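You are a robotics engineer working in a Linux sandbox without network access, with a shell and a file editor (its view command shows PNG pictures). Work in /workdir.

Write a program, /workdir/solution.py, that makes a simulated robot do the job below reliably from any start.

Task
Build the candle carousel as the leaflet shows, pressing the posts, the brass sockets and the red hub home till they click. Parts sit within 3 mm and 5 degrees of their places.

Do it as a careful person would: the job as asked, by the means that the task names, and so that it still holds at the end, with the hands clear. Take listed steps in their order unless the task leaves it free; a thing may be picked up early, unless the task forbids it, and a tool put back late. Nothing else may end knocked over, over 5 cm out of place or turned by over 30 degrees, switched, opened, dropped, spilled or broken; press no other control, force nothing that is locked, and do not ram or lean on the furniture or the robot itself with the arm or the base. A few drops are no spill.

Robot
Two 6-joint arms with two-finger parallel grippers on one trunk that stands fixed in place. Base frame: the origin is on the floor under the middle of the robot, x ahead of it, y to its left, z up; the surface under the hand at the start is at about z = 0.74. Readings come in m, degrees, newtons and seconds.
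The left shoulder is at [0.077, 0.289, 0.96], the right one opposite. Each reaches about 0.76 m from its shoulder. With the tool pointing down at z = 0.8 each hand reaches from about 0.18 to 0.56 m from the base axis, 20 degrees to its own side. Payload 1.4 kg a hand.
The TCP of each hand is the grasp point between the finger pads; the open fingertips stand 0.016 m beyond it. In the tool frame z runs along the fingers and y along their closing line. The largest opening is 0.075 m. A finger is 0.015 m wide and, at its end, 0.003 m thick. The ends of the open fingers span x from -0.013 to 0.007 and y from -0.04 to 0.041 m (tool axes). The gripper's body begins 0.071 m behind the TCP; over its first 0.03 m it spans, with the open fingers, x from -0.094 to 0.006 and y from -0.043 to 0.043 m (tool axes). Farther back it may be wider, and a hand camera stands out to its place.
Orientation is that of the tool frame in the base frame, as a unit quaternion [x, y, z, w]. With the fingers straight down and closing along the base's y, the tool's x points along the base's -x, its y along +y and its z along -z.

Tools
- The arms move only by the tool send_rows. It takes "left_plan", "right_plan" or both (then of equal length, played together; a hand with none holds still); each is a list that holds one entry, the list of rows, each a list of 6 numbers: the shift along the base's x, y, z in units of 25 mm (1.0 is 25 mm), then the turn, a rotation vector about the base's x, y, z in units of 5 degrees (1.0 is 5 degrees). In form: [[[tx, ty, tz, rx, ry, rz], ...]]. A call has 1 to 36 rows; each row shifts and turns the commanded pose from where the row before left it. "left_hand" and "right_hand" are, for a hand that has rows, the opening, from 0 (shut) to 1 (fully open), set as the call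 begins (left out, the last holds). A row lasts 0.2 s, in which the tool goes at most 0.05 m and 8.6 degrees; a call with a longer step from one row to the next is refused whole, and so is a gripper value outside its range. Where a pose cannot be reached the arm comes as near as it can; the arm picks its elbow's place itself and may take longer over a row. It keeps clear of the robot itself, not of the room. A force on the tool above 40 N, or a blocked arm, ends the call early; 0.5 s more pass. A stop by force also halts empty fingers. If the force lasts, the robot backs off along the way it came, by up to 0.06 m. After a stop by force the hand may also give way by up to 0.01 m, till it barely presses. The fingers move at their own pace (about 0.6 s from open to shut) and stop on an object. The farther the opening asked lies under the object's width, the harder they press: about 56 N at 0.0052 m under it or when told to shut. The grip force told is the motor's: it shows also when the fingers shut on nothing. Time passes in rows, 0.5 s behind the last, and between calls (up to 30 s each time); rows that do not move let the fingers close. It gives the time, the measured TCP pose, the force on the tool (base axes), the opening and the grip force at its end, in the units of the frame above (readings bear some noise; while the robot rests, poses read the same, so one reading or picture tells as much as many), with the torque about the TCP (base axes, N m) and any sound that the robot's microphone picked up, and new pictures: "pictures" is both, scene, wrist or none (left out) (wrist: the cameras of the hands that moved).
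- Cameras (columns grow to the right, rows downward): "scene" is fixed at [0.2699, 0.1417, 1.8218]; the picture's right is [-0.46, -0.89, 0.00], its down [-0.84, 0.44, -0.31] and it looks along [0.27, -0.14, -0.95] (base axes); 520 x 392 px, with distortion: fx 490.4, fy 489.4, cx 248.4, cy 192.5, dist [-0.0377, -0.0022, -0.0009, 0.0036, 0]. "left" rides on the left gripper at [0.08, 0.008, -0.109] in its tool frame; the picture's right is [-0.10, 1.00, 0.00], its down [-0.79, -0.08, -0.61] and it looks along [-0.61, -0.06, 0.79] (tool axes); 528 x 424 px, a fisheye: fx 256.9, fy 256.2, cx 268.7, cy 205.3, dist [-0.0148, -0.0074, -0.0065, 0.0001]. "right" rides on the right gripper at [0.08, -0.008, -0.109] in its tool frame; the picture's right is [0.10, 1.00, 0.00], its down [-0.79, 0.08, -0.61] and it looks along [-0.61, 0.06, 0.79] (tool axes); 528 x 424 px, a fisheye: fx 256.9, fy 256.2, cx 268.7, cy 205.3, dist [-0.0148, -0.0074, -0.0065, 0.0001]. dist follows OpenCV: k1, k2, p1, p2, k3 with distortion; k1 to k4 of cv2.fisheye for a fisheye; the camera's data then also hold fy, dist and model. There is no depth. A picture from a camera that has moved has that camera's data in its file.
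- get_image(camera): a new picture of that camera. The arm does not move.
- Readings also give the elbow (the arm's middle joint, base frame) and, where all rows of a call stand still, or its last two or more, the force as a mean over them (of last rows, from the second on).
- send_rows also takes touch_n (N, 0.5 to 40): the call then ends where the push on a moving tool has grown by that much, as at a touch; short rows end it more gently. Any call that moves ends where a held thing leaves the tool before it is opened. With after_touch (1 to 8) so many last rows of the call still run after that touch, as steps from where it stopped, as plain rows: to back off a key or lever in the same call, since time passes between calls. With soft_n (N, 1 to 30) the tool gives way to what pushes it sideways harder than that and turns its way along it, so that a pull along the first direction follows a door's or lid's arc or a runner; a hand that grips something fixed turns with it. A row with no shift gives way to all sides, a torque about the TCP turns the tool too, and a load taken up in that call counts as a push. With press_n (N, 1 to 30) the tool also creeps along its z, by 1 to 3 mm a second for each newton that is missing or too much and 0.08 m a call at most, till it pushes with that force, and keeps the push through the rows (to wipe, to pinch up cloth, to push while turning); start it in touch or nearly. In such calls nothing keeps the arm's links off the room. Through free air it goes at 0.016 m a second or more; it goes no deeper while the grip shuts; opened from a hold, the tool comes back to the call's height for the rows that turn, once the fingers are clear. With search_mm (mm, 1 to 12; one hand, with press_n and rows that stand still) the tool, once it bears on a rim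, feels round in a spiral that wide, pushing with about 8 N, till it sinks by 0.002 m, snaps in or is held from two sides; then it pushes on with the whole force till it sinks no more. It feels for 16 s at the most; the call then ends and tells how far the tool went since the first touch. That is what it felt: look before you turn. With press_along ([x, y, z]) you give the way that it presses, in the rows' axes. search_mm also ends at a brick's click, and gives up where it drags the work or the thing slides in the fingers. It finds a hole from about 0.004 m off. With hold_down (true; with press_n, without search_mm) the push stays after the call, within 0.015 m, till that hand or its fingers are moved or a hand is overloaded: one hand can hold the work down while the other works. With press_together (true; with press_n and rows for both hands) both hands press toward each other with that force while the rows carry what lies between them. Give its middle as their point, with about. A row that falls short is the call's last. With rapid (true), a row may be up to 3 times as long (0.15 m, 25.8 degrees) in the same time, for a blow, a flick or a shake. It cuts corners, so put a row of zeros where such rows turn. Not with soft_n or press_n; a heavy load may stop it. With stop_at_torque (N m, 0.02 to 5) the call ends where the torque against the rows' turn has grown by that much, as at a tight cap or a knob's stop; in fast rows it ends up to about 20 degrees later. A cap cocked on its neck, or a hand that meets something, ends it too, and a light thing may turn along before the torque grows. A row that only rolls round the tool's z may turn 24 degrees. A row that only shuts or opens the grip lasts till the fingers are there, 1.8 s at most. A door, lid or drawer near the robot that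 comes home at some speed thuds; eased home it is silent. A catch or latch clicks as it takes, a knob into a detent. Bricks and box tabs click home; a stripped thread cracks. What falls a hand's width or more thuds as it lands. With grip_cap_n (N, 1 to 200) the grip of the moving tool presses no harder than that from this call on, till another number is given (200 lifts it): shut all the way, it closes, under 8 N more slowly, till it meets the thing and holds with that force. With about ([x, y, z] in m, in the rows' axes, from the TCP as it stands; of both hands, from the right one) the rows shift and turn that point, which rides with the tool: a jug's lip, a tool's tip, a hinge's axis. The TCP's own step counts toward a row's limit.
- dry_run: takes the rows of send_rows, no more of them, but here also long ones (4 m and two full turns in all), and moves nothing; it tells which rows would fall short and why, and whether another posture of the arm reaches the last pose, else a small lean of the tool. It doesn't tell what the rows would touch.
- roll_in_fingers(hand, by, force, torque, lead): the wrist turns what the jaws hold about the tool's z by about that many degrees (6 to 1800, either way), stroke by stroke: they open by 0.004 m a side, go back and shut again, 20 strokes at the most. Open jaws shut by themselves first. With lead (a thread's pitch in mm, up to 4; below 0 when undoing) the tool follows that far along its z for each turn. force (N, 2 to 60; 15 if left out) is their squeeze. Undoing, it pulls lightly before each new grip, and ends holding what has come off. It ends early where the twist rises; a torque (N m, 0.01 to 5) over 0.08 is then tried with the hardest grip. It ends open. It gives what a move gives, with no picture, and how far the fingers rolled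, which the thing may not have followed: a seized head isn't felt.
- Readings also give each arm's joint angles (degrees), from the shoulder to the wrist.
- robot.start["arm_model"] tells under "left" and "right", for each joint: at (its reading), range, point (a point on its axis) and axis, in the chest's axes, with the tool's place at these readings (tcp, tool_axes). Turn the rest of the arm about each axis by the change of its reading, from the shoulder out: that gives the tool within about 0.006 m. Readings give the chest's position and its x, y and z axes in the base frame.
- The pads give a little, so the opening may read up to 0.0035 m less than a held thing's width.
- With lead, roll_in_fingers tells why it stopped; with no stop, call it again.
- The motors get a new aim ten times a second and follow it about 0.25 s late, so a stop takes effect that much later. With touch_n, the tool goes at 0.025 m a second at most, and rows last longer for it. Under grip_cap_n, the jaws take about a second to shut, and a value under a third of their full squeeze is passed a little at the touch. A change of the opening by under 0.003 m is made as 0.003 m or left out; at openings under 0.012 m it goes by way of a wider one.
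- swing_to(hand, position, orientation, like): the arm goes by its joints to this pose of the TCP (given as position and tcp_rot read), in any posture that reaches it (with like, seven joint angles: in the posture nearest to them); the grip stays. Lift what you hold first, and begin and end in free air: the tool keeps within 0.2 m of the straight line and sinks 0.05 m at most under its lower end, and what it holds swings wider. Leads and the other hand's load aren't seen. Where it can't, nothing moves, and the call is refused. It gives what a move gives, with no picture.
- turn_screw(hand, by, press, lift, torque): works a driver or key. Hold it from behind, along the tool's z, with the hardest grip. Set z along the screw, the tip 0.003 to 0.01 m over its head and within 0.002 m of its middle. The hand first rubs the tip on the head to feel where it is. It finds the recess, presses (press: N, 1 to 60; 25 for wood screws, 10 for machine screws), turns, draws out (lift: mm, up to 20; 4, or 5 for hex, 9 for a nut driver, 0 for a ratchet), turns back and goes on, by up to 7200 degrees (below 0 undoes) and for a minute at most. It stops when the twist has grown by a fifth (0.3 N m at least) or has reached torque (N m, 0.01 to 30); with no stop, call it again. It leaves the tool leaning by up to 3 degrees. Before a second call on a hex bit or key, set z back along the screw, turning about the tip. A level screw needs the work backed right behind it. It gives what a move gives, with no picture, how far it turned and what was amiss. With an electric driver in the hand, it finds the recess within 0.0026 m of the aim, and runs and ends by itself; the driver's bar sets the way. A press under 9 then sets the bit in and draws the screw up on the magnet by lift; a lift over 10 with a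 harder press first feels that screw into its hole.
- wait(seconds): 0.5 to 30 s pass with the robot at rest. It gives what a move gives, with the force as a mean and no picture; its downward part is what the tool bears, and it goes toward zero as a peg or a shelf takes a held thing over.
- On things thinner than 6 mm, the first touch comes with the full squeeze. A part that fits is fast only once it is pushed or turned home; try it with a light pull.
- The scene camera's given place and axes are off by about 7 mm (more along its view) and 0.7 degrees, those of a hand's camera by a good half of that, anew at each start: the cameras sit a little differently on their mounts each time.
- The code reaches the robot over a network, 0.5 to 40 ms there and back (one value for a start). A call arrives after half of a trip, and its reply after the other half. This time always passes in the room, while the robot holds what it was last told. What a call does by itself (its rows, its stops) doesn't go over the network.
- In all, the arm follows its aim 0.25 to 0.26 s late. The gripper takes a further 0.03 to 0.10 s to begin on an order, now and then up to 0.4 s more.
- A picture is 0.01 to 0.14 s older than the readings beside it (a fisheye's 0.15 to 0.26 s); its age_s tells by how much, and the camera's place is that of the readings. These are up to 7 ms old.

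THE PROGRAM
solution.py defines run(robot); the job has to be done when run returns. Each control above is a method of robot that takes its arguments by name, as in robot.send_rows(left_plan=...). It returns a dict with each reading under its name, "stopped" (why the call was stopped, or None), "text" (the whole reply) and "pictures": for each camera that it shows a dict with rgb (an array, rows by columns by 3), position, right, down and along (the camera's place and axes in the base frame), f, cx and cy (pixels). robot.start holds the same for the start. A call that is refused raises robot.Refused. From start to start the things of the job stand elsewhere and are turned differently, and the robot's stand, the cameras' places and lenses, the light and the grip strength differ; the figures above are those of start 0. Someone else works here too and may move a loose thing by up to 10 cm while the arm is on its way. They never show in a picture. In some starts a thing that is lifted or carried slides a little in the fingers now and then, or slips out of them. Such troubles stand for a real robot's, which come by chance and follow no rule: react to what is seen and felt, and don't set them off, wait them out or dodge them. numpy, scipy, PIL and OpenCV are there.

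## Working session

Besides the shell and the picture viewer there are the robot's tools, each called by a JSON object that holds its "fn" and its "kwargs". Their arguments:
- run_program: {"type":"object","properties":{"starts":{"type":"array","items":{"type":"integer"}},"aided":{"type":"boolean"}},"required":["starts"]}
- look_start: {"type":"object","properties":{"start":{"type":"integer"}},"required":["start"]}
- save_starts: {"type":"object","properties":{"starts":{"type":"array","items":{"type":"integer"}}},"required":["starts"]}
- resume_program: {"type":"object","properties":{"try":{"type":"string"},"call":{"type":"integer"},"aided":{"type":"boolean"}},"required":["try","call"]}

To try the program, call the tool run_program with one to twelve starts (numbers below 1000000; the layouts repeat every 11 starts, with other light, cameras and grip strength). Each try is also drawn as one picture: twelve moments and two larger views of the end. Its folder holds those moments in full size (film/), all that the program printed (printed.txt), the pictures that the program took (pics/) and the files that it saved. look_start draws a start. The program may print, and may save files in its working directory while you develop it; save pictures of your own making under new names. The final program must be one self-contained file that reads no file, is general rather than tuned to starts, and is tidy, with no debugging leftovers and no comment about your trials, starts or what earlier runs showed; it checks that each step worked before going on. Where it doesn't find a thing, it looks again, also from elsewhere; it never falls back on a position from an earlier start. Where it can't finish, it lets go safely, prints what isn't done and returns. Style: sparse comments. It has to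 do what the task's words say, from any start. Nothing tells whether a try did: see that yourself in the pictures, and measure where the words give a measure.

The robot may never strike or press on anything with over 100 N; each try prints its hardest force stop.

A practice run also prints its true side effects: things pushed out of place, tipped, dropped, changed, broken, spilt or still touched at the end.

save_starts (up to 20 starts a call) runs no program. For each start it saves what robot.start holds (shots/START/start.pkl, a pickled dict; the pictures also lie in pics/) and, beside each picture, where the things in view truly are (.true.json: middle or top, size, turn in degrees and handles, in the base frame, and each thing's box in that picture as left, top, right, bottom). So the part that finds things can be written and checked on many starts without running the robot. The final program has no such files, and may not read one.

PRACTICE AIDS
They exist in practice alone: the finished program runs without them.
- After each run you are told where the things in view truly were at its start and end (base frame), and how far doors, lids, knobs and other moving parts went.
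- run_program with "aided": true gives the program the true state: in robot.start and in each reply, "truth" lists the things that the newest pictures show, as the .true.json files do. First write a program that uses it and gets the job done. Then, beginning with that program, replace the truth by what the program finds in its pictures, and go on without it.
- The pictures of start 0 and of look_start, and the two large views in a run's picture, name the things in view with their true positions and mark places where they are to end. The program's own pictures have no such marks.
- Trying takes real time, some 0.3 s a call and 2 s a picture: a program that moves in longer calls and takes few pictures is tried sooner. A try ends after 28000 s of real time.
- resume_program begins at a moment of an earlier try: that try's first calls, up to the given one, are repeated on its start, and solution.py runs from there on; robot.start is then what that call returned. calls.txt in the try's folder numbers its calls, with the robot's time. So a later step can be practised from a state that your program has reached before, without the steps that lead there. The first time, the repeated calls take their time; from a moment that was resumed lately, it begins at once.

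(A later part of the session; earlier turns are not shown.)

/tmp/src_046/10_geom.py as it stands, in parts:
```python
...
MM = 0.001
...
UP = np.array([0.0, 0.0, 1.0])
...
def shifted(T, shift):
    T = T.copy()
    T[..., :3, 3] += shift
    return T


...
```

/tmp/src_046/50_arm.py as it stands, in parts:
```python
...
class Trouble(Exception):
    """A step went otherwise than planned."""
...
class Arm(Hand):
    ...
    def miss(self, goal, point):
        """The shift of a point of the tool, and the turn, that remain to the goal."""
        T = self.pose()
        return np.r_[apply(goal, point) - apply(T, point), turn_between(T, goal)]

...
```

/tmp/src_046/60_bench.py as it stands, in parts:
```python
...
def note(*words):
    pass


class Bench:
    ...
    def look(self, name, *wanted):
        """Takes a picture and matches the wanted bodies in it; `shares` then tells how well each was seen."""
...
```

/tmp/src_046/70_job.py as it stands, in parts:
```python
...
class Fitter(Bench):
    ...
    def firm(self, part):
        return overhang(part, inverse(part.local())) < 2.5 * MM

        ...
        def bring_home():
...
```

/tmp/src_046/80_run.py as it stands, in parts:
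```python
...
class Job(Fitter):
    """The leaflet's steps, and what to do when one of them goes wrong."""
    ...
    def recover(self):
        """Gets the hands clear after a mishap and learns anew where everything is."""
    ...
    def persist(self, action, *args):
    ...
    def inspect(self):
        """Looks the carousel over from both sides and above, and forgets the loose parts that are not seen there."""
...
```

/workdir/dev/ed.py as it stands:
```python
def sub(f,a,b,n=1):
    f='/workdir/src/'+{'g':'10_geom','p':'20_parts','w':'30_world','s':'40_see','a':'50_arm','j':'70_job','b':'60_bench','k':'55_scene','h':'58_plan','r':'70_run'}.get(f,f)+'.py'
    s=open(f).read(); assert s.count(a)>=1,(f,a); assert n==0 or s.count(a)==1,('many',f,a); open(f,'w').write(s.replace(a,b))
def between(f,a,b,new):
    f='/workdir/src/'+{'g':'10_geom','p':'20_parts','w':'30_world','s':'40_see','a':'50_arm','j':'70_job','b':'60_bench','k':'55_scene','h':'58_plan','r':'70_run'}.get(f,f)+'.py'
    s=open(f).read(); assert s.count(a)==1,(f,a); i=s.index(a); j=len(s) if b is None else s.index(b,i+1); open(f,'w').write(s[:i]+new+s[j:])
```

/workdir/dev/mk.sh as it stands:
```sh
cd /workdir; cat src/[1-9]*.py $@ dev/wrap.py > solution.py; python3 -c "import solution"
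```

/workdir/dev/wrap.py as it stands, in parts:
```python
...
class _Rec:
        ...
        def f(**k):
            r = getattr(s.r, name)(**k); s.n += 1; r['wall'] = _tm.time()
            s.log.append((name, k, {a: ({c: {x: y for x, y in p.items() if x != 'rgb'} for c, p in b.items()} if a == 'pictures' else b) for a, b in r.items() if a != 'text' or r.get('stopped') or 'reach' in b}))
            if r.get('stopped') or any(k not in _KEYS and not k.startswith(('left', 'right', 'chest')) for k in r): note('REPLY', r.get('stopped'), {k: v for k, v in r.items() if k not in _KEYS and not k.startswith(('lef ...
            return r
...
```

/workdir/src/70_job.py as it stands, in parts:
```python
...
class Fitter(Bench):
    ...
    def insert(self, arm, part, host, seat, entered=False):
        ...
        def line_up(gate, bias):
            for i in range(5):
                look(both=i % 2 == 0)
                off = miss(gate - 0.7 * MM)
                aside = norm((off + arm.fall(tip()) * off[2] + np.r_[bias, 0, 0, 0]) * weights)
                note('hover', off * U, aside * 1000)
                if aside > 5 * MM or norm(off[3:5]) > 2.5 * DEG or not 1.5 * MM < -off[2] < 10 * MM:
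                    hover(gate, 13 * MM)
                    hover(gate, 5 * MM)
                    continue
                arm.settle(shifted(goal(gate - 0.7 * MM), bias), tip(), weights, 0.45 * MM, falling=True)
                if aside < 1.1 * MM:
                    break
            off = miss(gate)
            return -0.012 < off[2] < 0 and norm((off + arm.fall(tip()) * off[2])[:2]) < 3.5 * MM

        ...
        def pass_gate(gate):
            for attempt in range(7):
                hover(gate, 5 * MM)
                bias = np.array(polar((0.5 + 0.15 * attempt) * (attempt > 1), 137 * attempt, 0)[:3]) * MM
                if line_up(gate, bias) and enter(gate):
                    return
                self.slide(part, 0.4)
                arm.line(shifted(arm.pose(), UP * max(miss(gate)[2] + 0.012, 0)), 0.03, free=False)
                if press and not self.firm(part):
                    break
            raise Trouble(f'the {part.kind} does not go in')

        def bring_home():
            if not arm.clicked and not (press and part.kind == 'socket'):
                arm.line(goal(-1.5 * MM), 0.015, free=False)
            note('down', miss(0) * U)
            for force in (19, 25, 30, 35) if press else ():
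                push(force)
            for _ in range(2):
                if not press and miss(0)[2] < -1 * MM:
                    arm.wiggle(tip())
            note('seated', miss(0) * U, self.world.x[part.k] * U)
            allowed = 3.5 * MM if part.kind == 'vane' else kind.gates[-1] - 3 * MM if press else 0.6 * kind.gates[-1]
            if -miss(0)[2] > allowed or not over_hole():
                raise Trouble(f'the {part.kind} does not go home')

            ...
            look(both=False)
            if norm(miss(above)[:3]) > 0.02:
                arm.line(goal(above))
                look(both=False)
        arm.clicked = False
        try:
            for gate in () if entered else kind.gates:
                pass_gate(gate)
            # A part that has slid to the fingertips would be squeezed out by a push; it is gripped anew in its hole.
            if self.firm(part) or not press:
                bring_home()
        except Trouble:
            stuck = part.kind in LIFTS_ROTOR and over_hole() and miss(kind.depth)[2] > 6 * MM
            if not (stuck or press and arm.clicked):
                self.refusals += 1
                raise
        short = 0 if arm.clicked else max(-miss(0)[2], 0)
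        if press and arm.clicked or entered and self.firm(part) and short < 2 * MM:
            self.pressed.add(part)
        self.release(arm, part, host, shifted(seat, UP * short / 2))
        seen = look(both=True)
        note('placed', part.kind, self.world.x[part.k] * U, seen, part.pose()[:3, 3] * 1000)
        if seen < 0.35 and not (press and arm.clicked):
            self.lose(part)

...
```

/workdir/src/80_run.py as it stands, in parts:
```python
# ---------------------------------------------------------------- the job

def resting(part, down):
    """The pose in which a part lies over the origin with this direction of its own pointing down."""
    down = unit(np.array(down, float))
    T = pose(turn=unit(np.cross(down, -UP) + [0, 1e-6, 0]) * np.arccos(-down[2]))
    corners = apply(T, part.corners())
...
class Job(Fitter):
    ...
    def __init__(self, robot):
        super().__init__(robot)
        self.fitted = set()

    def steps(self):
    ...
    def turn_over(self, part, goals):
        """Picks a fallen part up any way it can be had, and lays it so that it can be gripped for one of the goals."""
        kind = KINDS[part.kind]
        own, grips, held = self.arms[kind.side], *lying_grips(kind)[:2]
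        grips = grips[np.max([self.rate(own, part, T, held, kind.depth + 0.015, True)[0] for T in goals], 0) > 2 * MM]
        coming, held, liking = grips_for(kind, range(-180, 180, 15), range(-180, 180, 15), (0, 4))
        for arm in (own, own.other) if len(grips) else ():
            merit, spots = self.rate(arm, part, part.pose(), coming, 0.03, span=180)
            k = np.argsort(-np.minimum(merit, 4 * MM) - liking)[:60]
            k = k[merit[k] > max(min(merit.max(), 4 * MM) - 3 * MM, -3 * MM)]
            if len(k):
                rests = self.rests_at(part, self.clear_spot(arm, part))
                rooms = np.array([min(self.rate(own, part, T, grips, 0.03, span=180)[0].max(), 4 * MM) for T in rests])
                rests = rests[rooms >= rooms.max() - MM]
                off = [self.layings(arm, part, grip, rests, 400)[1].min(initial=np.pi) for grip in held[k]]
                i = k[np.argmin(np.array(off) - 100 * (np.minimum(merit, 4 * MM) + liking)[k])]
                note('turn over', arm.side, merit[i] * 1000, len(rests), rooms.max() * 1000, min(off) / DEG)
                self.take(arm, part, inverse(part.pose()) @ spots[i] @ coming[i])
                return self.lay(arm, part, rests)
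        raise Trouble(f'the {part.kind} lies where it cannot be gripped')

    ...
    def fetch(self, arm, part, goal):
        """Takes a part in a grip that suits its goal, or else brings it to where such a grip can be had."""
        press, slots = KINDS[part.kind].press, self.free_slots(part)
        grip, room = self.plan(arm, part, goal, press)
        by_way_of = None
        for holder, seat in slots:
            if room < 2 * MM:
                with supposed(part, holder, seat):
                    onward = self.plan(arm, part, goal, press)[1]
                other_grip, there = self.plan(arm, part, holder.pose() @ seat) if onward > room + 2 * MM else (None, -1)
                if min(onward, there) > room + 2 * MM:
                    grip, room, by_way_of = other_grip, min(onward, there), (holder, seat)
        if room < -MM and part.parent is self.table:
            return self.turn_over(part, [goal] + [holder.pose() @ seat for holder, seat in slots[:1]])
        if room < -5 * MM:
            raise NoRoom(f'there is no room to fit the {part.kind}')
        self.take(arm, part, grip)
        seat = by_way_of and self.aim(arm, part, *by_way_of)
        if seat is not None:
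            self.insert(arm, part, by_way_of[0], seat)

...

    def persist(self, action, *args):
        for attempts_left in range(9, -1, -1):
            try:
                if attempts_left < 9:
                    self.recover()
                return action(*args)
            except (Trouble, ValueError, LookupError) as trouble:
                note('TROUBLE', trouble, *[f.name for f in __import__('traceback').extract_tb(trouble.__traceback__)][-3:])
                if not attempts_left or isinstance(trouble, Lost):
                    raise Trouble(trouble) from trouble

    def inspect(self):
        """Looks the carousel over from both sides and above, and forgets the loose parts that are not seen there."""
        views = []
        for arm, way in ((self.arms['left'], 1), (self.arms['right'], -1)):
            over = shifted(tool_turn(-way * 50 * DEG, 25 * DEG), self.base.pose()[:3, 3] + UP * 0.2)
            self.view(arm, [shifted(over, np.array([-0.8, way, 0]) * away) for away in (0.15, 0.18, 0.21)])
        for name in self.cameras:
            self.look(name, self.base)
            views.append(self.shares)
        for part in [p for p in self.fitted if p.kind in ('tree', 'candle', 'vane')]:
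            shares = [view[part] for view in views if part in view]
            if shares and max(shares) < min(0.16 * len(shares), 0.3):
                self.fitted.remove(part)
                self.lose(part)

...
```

View /workdir/view/b.png

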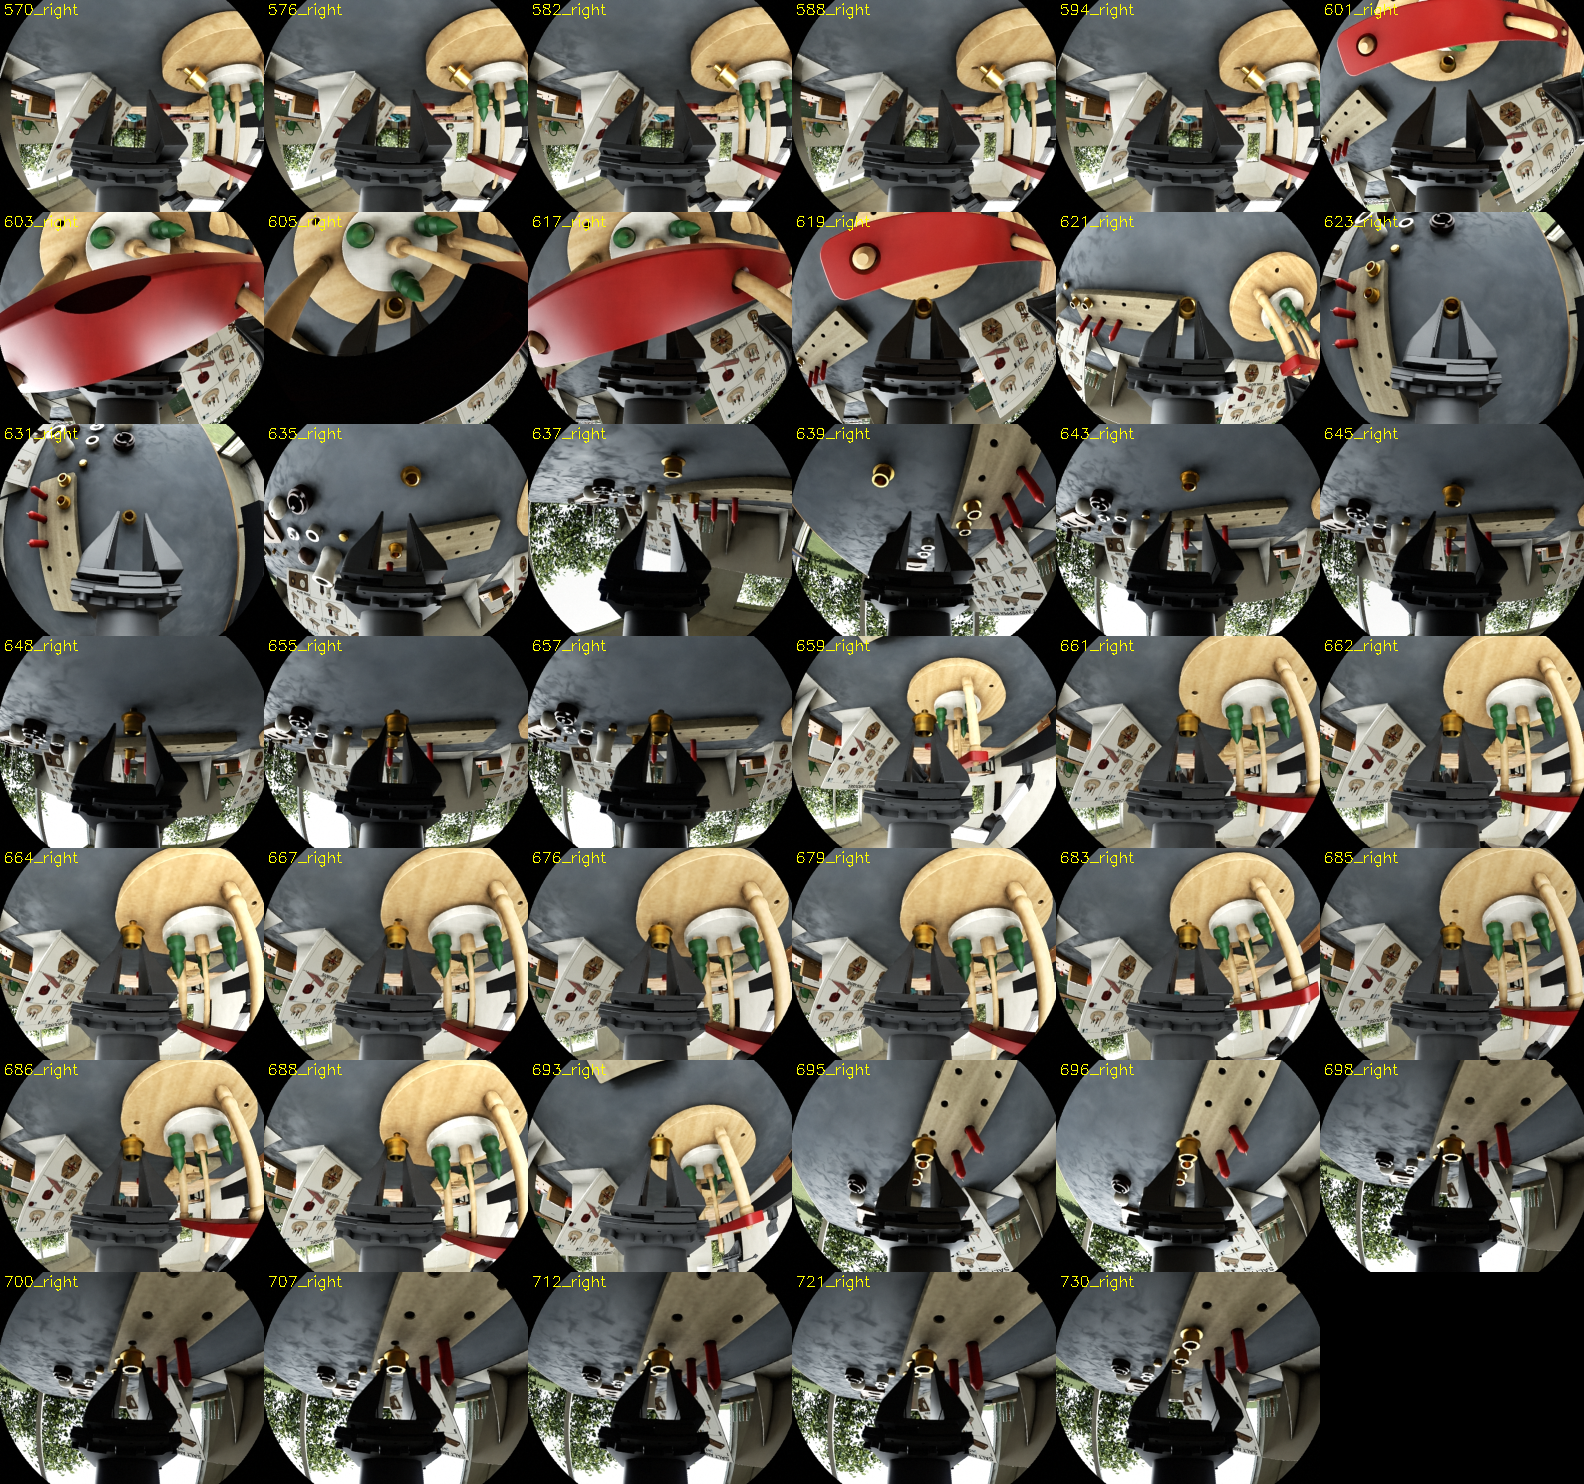

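View /workdir/view/a.png

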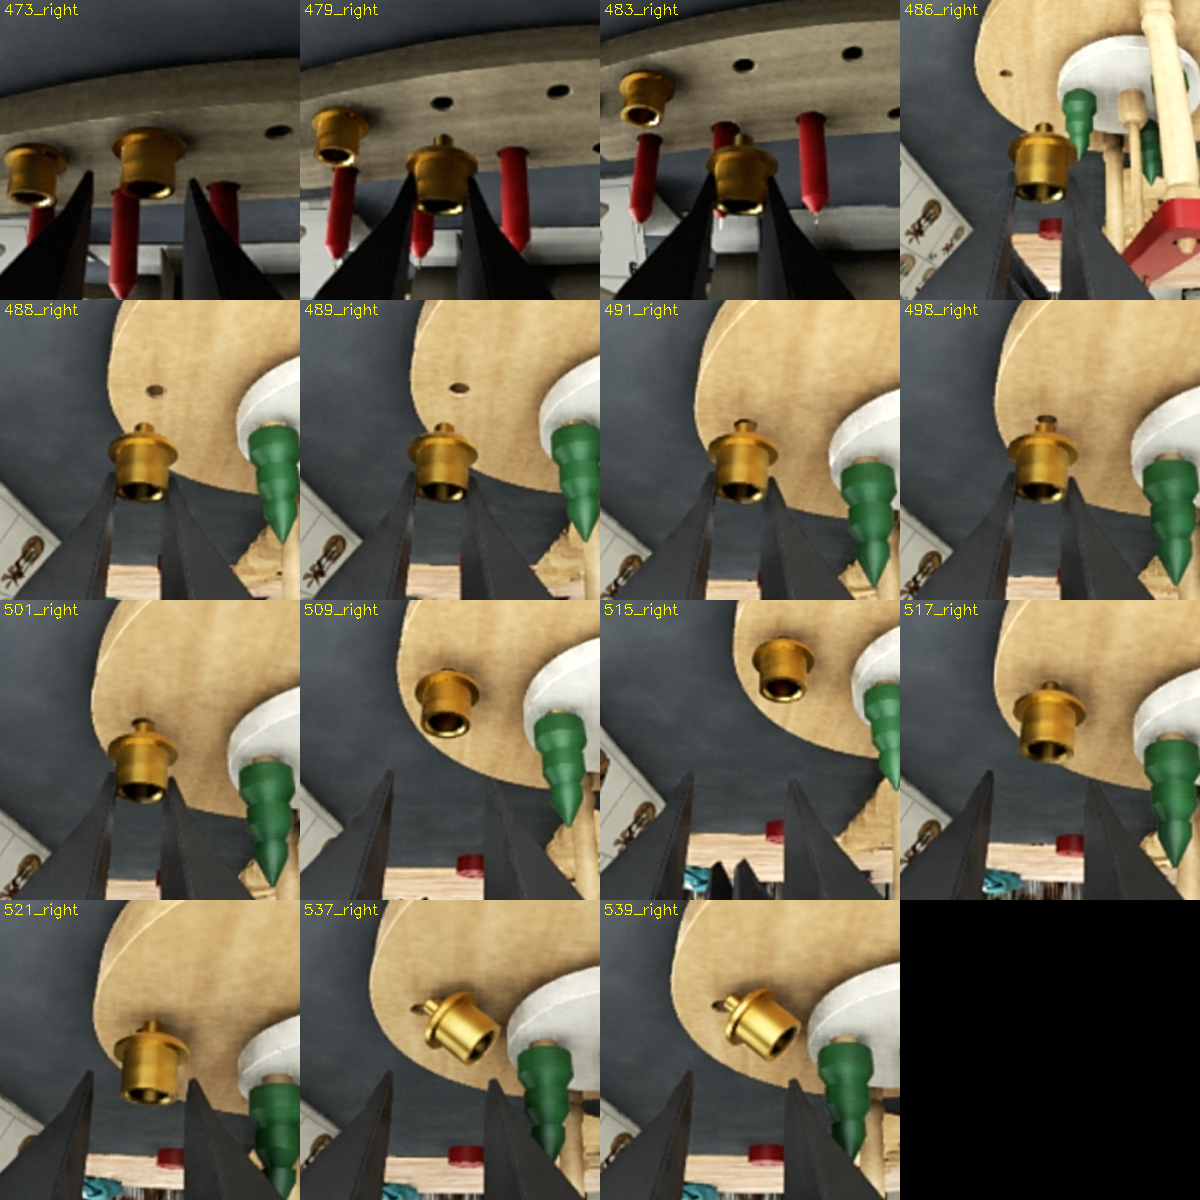

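```bash
cd /workdir; cat > /tmp/t68.py <<'EOF'
import glob,re
n=0
for d in sorted(glob.glob('/workdir/runs/0[2-4]*')):
    try: L=[l.rstrip('\n') for l in open(d+'/notes.txt') if '  fit' not in l[:12] and ' guess ' not in l and ' find ' not in l]
    except: continue
    if int(d.split('/')[-1][:3])<28: continue
    steps=[i for i,l in enumerate(L) if ' STEP ' in l]+[len(L)]
    for a,b in zip(steps,steps[1:]):
        S=L[a:b]
        kind=S[0].split()[3]
        if kind not in('socket','post','hub') or any('INJECT' in l for l in S): continue
        n+=1
        pl=[i for i,l in enumerate(S) if ' placed ' in l]
        tr=[l for l in S if 'TROUBLE' in l]
        if len(pl)>1 or tr:
            out=[]
            for l in S:
                w=l.split()
                if w[1] in('dip','wiggle','pushed','down','seated'): out.append(w[1][:3]+w[4].rstrip(']'))
                if w[1]=='placed': out.append('PL z%s (%s)'%(w[-1].rstrip(']'),w[9]))
                if w[1]=='TROUBLE': out.append('T:'+' '.join(w[2:])[:34].replace('stopped in row','row'))
                if w[1]=='width': out.append('grip')
                if w[1]=='push': out.append('p'+('!' if w[-1]=='True' else ''))
            print(d.split('/')[-1],kind,' '.join(out)[:330])
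print(n)
EOF
python3 /tmp/t68.py
```

```text
031_start64 hub T:the hub has moved take grasp look grip dip7.4 dow-1.5 p p! sea0.06 PL z920.2 (0.88)
031_start70 socket grip dip3.3 dip2.8 dip2.5 dip2.8 dip2.8 dip5.2 dow0.22 sea0.22 PL z759.0 (0.76) grip dip2.1 wig2.9 p pus6.0 dow-3.2 p! sea-0.42 PL z763.3 (0.822)
032_start75 socket grip dip2.8 dip5.6 dow0.30 sea0.30 PL z760.6 (0.818) grip dip2.9 wig4.2 dow-3.9 p! sea0.1 PL z761.4 (0.868)
033_start77 post grip dip5.1 dow1.7 p p p p sea52.5 PL z762.3 (0.15) grip grip grip dip4.3 dow-0.69 p! sea0.19 PL z762.9 (0.816)
033_start77 socket grip T:row 6 (right hand): the grip dip2.0 wig3.9 dow-3.8 p! sea0.32 PL z762.3 (0.854)
033_start77 socket grip T:row 8 (right hand): the grip dip2.0 wig2.8 p! pus9.2 dow-1.4 sea-1.4 PL z763.6 (0.762)
033_start79 socket grip dip1.01 wig2.8 p pus5.3 dow-4.0 p p p p sea-4.2 T:the socket does not go home fit_pa dip1.12 wig3.6 dow-6.0 p p! sea-2.1 PL z762.9 (0.849)
033_start80 socket grip dip1.7 wig2.0 p pus5.2 dow-3.5 p p p p sea-2.5 T:the socket does not go home fit_pa T:the base is not where it was inser T:the base is not where it was inser dip3.4 p pus6.8 dow-0.0 sea-0.0 PL z760.5 (0.744) grip T:the base is not where it was draw_ T:not found: base persist recover su T:not found: base persist recover su T
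035_start77 post T:the base is not where it was drag  grip grip dip4.9 dow0.22 p! sea0.55 PL z762.4 (0.828)
036_start85 post T:the base has moved drag grasp look grip grip dip6.0 dow-2.4 p! sea-0.40 PL z762.5 (0.879)
036_start85 socket grip T:row 5 (right hand): the grip T:the socket was not gripped fetch t grip dip1.9 wig3.3 p pus6.0 dow-4.6 p! sea-1.39 PL z764.2 (0.786)
036_start90 socket grip dip4.2 dow-6.4 p p p p sea-6.9 PL z768.9 (0.834) grip dow-8.1 p p p p sea-6.7 PL z768.9 (0.813) grip dow-8.0 p p p p sea-6.8 PL z769.1 (0.818) grip dip3.4 p pus2.2 p pus2.2 dip3.4 p pus2.3 p pus2.2 dip0.93 wig-0.27 dip3.8 dow-6.8 p! sea-1.16 PL z762.8 (0.82)
036_start91 socket T:row 3 (right hand): the grip dip2.6 wig4.2 dow-6.4 p! sea-1.17 PL z762.4 (0.784)
036_start93 post grip grip T:the base has moved insert look loo dip2.9 wig12.6 dow-0.18 p! sea0.00 PL z761.6 (0.868)
036_start94 post T:the base is not where it was drag  grip grip dip4.1 dow-0.52 p! sea-0.70 PL z760.9 (0.852)
037_start89 hub grip dip5.7 dow-1.9 p p! sea-0.14 PL z919.8 (0.88) grip dow0.74 p p p p sea0.38 PL z919.7 (0.877)
037_start95 socket grip dip2.4 wig3.3 p pus5.8 dow-4.8 p p p p sea-2.8 PL z768.3 (0.827) grip dow-5.4 p p! sea-1.2 PL z764.2 (0.776)
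037_start95 hub grip dip10.3 dow-1.6 p p! sea0.14 PL z920.0 (0.873) grip dow0.37 p p p p sea0.36 PL z919.9 (0.881)
037_start96 socket grip T:the right arm fell short: the arm  dip2.0 wig3.4 p pus6.0 dow-4.6 p! sea-0.56 T:the right arm fell short: the arm 
037_start96 hub grip dip9.3 dow-3.1 p p! sea-0.58 PL z919.7 (0.852) grip dow1.29 p p p p sea0.94 PL z919.3 (0.856)
038_start102 post T:the base is not where it was drag  T:the base is not where it was drag  T:the base is not where it was drag  T:the base is not where it was drag  T:the base is not where it was drag  T:the base is not where it was drag  T:the base is not where it was drag  T:the base is not where it was drag  T:the base is not where it was dra
038_start109 post T:the base is not where it was drag  grip grip dip4.4 dow-0.83 p! sea-0.03 PL z762.1 (0.791)
038_start111 socket grip dip3.9 dow0.33 sea0.33 PL z758.2 (0.792) grip dip1.7 wig2.4 p pus4.8 dow-5.8 p p! sea-2.2 PL z764.1 (0.762)
038_start111 hub T:the hub has moved take grasp look grip dip5.5 dow-1.8 p p! sea0.20 PL z920.0 (0.868)
044_start209 post grip grip T:row 16 (right hand): th grip grip dip4.0 dow-0.90 p! sea-0.38 PL z762.3 (0.852)
044_start294 socket grip dip2.0 wig3.2 p pus5.3 dow-5.3 p p p p sea-3.6 T:the socket does not go home fit_pa dip0.88 wig3.6 dow-7.0 p! sea-0.87 PL z763.4 (0.871)
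046_start121 post grip grip T:the base is not where it was inser dip3.9 dow-0.72 p! sea-0.02 PL z762.4 (0.861)
047_start123 post T:the base has moved drag grasp look grip grip dip2.6 wig9.5 dow-1.24 p p! sea0.66 PL z762.4 (0.806)
047_start124 socket grip T:row 8 (right hand): the grip dip2.9 wig3.5 p! pus9.1 dow-1.5 sea-1.5 PL z763.1 (0.801)
047_start127 hub grip T:row 7 (left hand): the  grip dip8.3 dow-2.3 p p! sea-0.1 PL z921.3 (0.861)
470
```

```bash
cd /workdir/dev; cat > /tmp/e3.py <<'EOF'
from ed import *
sub('j', """                look(both=i % 2 == 0)
                off = miss(gate - 0.7 * MM)
""", """                look(both=i % 2 == 0)
                if press and not self.firm(part):
                    raise Trouble(f'the {part.kind} has slid to the fingertips')
                off = miss(gate - 0.7 * MM)
""")
sub('j', """                if press and not self.firm(part):
                    break
""", "")
sub('j', """            # A part that has slid to the fingertips would be squeezed out by a push; it is gripped anew in its hole.
            if self.firm(part) or not press:
                bring_home()
""", """            bring_home()
""")
sub('j', "entered and self.firm(part) and short < 2 * MM", "entered and short < 2 * MM")
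sub('80_run', "        self.fitted = set()\n", "        self.fitted, self.leniency = set(), 0\n")
sub('80_run', "- 3 * MM, -3 * MM)]", "- 3 * MM, -3 * MM - self.leniency)]")
sub('80_run', "        if room < -5 * MM:\n", "        if room < -5 * MM - self.leniency:\n")
between('80_run', "    def persist(self, action, *args):", "    def inspect(self):", '''    def persist(self, action, *args):
        """Tries an action again and again, making do with a little less room for the fingers each time."""
        for attempt in range(ATTEMPTS):
            self.leniency = min(attempt, 7) * MM
            try:
                if attempt:
                    self.recover()
                return action(*args)
            except (Trouble, ValueError, LookupError) as trouble:
                note('TROUBLE', trouble, *[f.name for f in __import__('traceback').extract_tb(trouble.__traceback__)][-3:])
                if attempt + 1 == ATTEMPTS or isinstance(trouble, Lost):
                    raise Trouble(trouble) from trouble

''')
sub('80_run', "# ---------------------------------------------------------------- the job\n\n", "# ---------------------------------------------------------------- the job\n\nATTEMPTS = 20\n\n\n")
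EOF
PYTHONPATH=.:$PYTHONPATH python3 /tmp/e3.py; diff -r /tmp/src_046 ../src; cat > /tmp/cfg.py <<'EOF'
_steps = Job.steps
Job.steps = lambda s: _steps(s)[:9]
_take, _aim, _firm, _once = Job.take, Job.aim, Job.firm, []
def _tk(s, arm, part, grip):
    if part.kind == 'socket' and STEP not in _once and part.parent.kind == 'tray':
        _once.extend([STEP, 'fresh']); grip = shifted(grip, UP * 0.0065)
    _take(s, arm, part, grip)
def _am(s, arm, part, host, seat):
    if _once and _once[-1] == 'fresh':
        _once.pop(); Job.firm = lambda *a: True
    try: return _aim(s, arm, part, host, seat)
    finally: Job.firm = _firm
Job.take, Job.aim = _tk, _am
EOF
sh mk.sh /tmp/cfg.py
```

```text
diff -r /tmp/src_046/70_job.py ../src/70_job.py
227a228,229
>                 if press and not self.firm(part):
>                     raise Trouble(f'the {part.kind} has slid to the fingertips')
272,273d273
<                 if press and not self.firm(part):
<                     break
306,308c306
<             # A part that has slid to the fingertips would be squeezed out by a push; it is gripped anew in its hole.
<             if self.firm(part) or not press:
<                 bring_home()
---
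>             bring_home()
315c313
<         if press and arm.clicked or entered and self.firm(part) and short < 2 * MM:
---
>         if press and arm.clicked or entered and short < 2 * MM:
diff -r /tmp/src_046/80_run.py ../src/80_run.py
2a3,5
> ATTEMPTS = 20
> 
> 
16c19
<         self.fitted = set()
---
>         self.fitted, self.leniency = set(), 0
175c178
<             k = k[merit[k] > max(min(merit.max(), 4 * MM) - 3 * MM, -3 * MM)]
---
>             k = k[merit[k] > max(min(merit.max(), 4 * MM) - 3 * MM, -3 * MM - self.leniency)]
203c206
<         if room < -5 * MM:
---
>         if room < -5 * MM - self.leniency:
260c263,265
<         for attempts_left in range(9, -1, -1):
---
>         """Tries an action again and again, making do with a little less room for the fingers each time."""
>         for attempt in range(ATTEMPTS):
>             self.leniency = min(attempt, 7) * MM
262c267
<                 if attempts_left < 9:
---
>                 if attempt:
267c272
<                 if not attempts_left or isinstance(trouble, Lost):
---
>                 if attempt + 1 == ATTEMPTS or isinstance(trouble, Lost):
```

```bash
cd /workdir; cat /tmp/cfg.py; tail -80 solution.py; ls runs | tail -5
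```

```text
_steps = Job.steps
Job.steps = lambda s: _steps(s)[:9]
_take, _aim, _firm, _once = Job.take, Job.aim, Job.firm, []
def _tk(s, arm, part, grip):
    if part.kind == 'socket' and STEP not in _once and part.parent.kind == 'tray':
        _once.extend([STEP, 'fresh']); grip = shifted(grip, UP * 0.0065)
    _take(s, arm, part, grip)
def _am(s, arm, part, host, seat):
    if _once and _once[-1] == 'fresh':
        _once.pop(); Job.firm = lambda *a: True
    try: return _aim(s, arm, part, host, seat)
    finally: Job.firm = _firm
Job.take, Job.aim = _tk, _am
def _dc(job, part, shots, seats, poses, least):
    W = job.world; ix = W.bodies.index
    rec = dict(n=REC.n, part=ix(part), shots=[(s.call, s.name, s.gains, s.camera.nominal if s.camera.kind == 'still' else None) for s in shots], x=W.x.copy(), P=W.P.copy(),
               bodies=_state(W), hands=[(b.q, b.play, b.width) for b in W.bodies if b.kind == 'hand'], seats=[(ix(h), s) for h, s in seats], poses=poses, least=least)
    _QUIET.append(1)
    try: return _discover(job, part, shots, seats, poses, least)
    finally: _QUIET.pop(); rec['result'] = (part.known, ix(part.parent), part.local()); _DISC.append(rec)
Job.discover = _dc
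_ARM = ('q', 'play', 'width', 'breakaway', 'command', 'doubt', 'gripping')
_fit_part = Job.fit_part
def _ids(W, bs): return [W.bodies.index(b) for b in bs]
def _fp(job, index):
    W = job.world; global STEP; STEP = index
    if any(c['done'] == index for c in _CK.values()): return _fit_part(job, index)
    _CK[REC.n] = dict(n=REC.n, missing=_ids(W, job.missing), fitted=_ids(W, job.fitted), pressed=_ids(W, job.pressed), stock={k: _ids(W, v) for k, v in job.stock.items()},
                      drawn_to=job.drawn_to, x=W.x.copy(), P=W.P.copy(), bodies=_state(W), done=index,
                      arms={s: {k: np.copy(getattr(m, k)) if k not in ('width', 'gripping') else getattr(m, k) for k in _ARM} for s, m in job.arms.items()},
                      balance={c: getattr(b, 'balance', None) for c, b in job.cameras.items()}, rnd=RANDOM.bit_generator.state)
    note('STEP', index, job.steps()[index][0].kind, 'cpu %.0f wall %.0f' % (_tm.process_time(), _tm.time() - _T0))
    return _fit_part(job, index)
Job.fit_part = _fp
_init = Job.__init__
def _i(job, robot):
    _init(job, robot)
    if RESUME:
        c, W = RESUME[1], job.world; W.x, W.P = c['x'], c['P']; RANDOM.bit_generator.state = c['rnd']; job.missing = [W.bodies[i] for i in c['missing']]; job.drawn_to = c['drawn_to']
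        if 'fitted' in c:
            job.fitted, job.pressed = ({W.bodies[i] for i in c[k]} for k in ('fitted', 'pressed')); job.stock = {k: [W.bodies[i] for i in v] for k, v in c['stock'].items()}
        else:
            job.fitted = {s[0] for s in job.steps()[:c['done']]}; job.pressed = set(job.fitted)
        for b, (p, nom, kn) in zip(W.bodies, c['bodies']): b.parent, b.nominal, b.known = None if p is None else W.bodies[p], nom, kn
        for s, m in job.arms.items():
            m.__dict__.update(c['arms'][s])
            for f, sg in zip(m.fingers, (-1, 1)): f.nominal = pose((0, sg * m.width / 2, 0))
        for n, b in c['balance'].items():
            if b is not None: job.cameras[n].balance = b
Job.__init__ = _i
RESUME = _pk.loads(_b64.b64decode(RESUME)) if 'RESUME' in globals() else None
_run = run
def run(robot):
    global REC
    REC = _Rec(robot, RESUME[0] if RESUME else robot.start); np.set_printoptions(precision=2, suppress=True, linewidth=190)
    if RESUME: REC.n = RESUME[1]['n']; REC.log += [('', {}, {})] * REC.n
    try: _run(REC)
    except Exception: print(' < '.join(f.name for f in _tb.extract_tb(_sys.exc_info()[2])[::-1][:5]), _tb.format_exc().strip().split('\n')[-1]); open('tb.txt', 'w').write(_tb.format_exc())
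    finally:
        for n, v in dict(log=REC.log, snap=_SNAP, state=_STATE, ck=_CK, disc=_DISC).items(): _pk.dump(v, open(n + '.pkl', 'wb'))
        open('notes.txt', 'w').write('\n'.join(_LOG) + '\n'); print('cpu %.0f calls %d' % (_tm.process_time(), REC.n))
# ---- practice only: lets go of a part on purpose, to try the recovery
DROPS = globals().get('DROPS', {}); STEP = None; _RNG = None; _LEFT = {}
_send = Arm.send
def _sd(arm, commands, **opt):
    global _RNG
    if _RNG is None: _RNG = np.random.default_rng([int(REC.start['pictures']['scene']['rgb'].sum()), globals().get('SEED', 0)])
    part = next((b for b in arm.world.bodies if b.parent is arm and b.kind in KINDS), None)
    frames = [f.name for f in _tb.extract_stack()]
    if part and STEP in DROPS and arm.gripping and len(commands) > 5 and 'drag' not in frames and 'draw_vane' not in frames and 'follow' in frames:
        key = STEP
        if key not in _LEFT: _LEFT[key] = _RNG.uniform(*DROPS[key])
        if 0 <= _LEFT[key] < 1:
            cut = int(2 + _LEFT[key] * (len(commands) - 4)); _LEFT[key] = -1
            _send(arm, commands[:cut]); hand = arm.side + '_hand'
            _send(arm, np.vstack([commands[cut:cut + 2], commands[cut + 1]]), **{hand: min((arm.width + 0.014) / FULL_WIDTH, 1)})
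            _send(arm, arm.command[None] + 0, **{hand: min((arm.width + 0.004) / FULL_WIDTH, 1)})
            _send(arm, arm.q[None], **{hand: 0.0}); arm.doubt = 400 * arm.DRIFT
            note('INJECT', part.kind, part.pose()[:3, 3] * 1000, arm.width)
            raise Trouble('injected drop')
        _LEFT[key] -= 1
    return _send(arm, commands, **opt)
Arm.send = _sd
if DROPS:
    _persist = Job.persist
    def _ps(job, action, *args):
        try: return _persist(job, action, *args)
        except Trouble as t:
            if action != job.fit_part: raise
            note('FAILED', args, t); print('FAILED', args, t); job.fitted.add(job.steps()[args[0]][0])
            for arm in job.arms.values():
                if job.load(arm): job.lose(job.load(arm)); arm.set_width(arm.width + 0.016)
    Job.persist = _ps
048_start408
048_start409
048_start410
048_start411
049_start409
```

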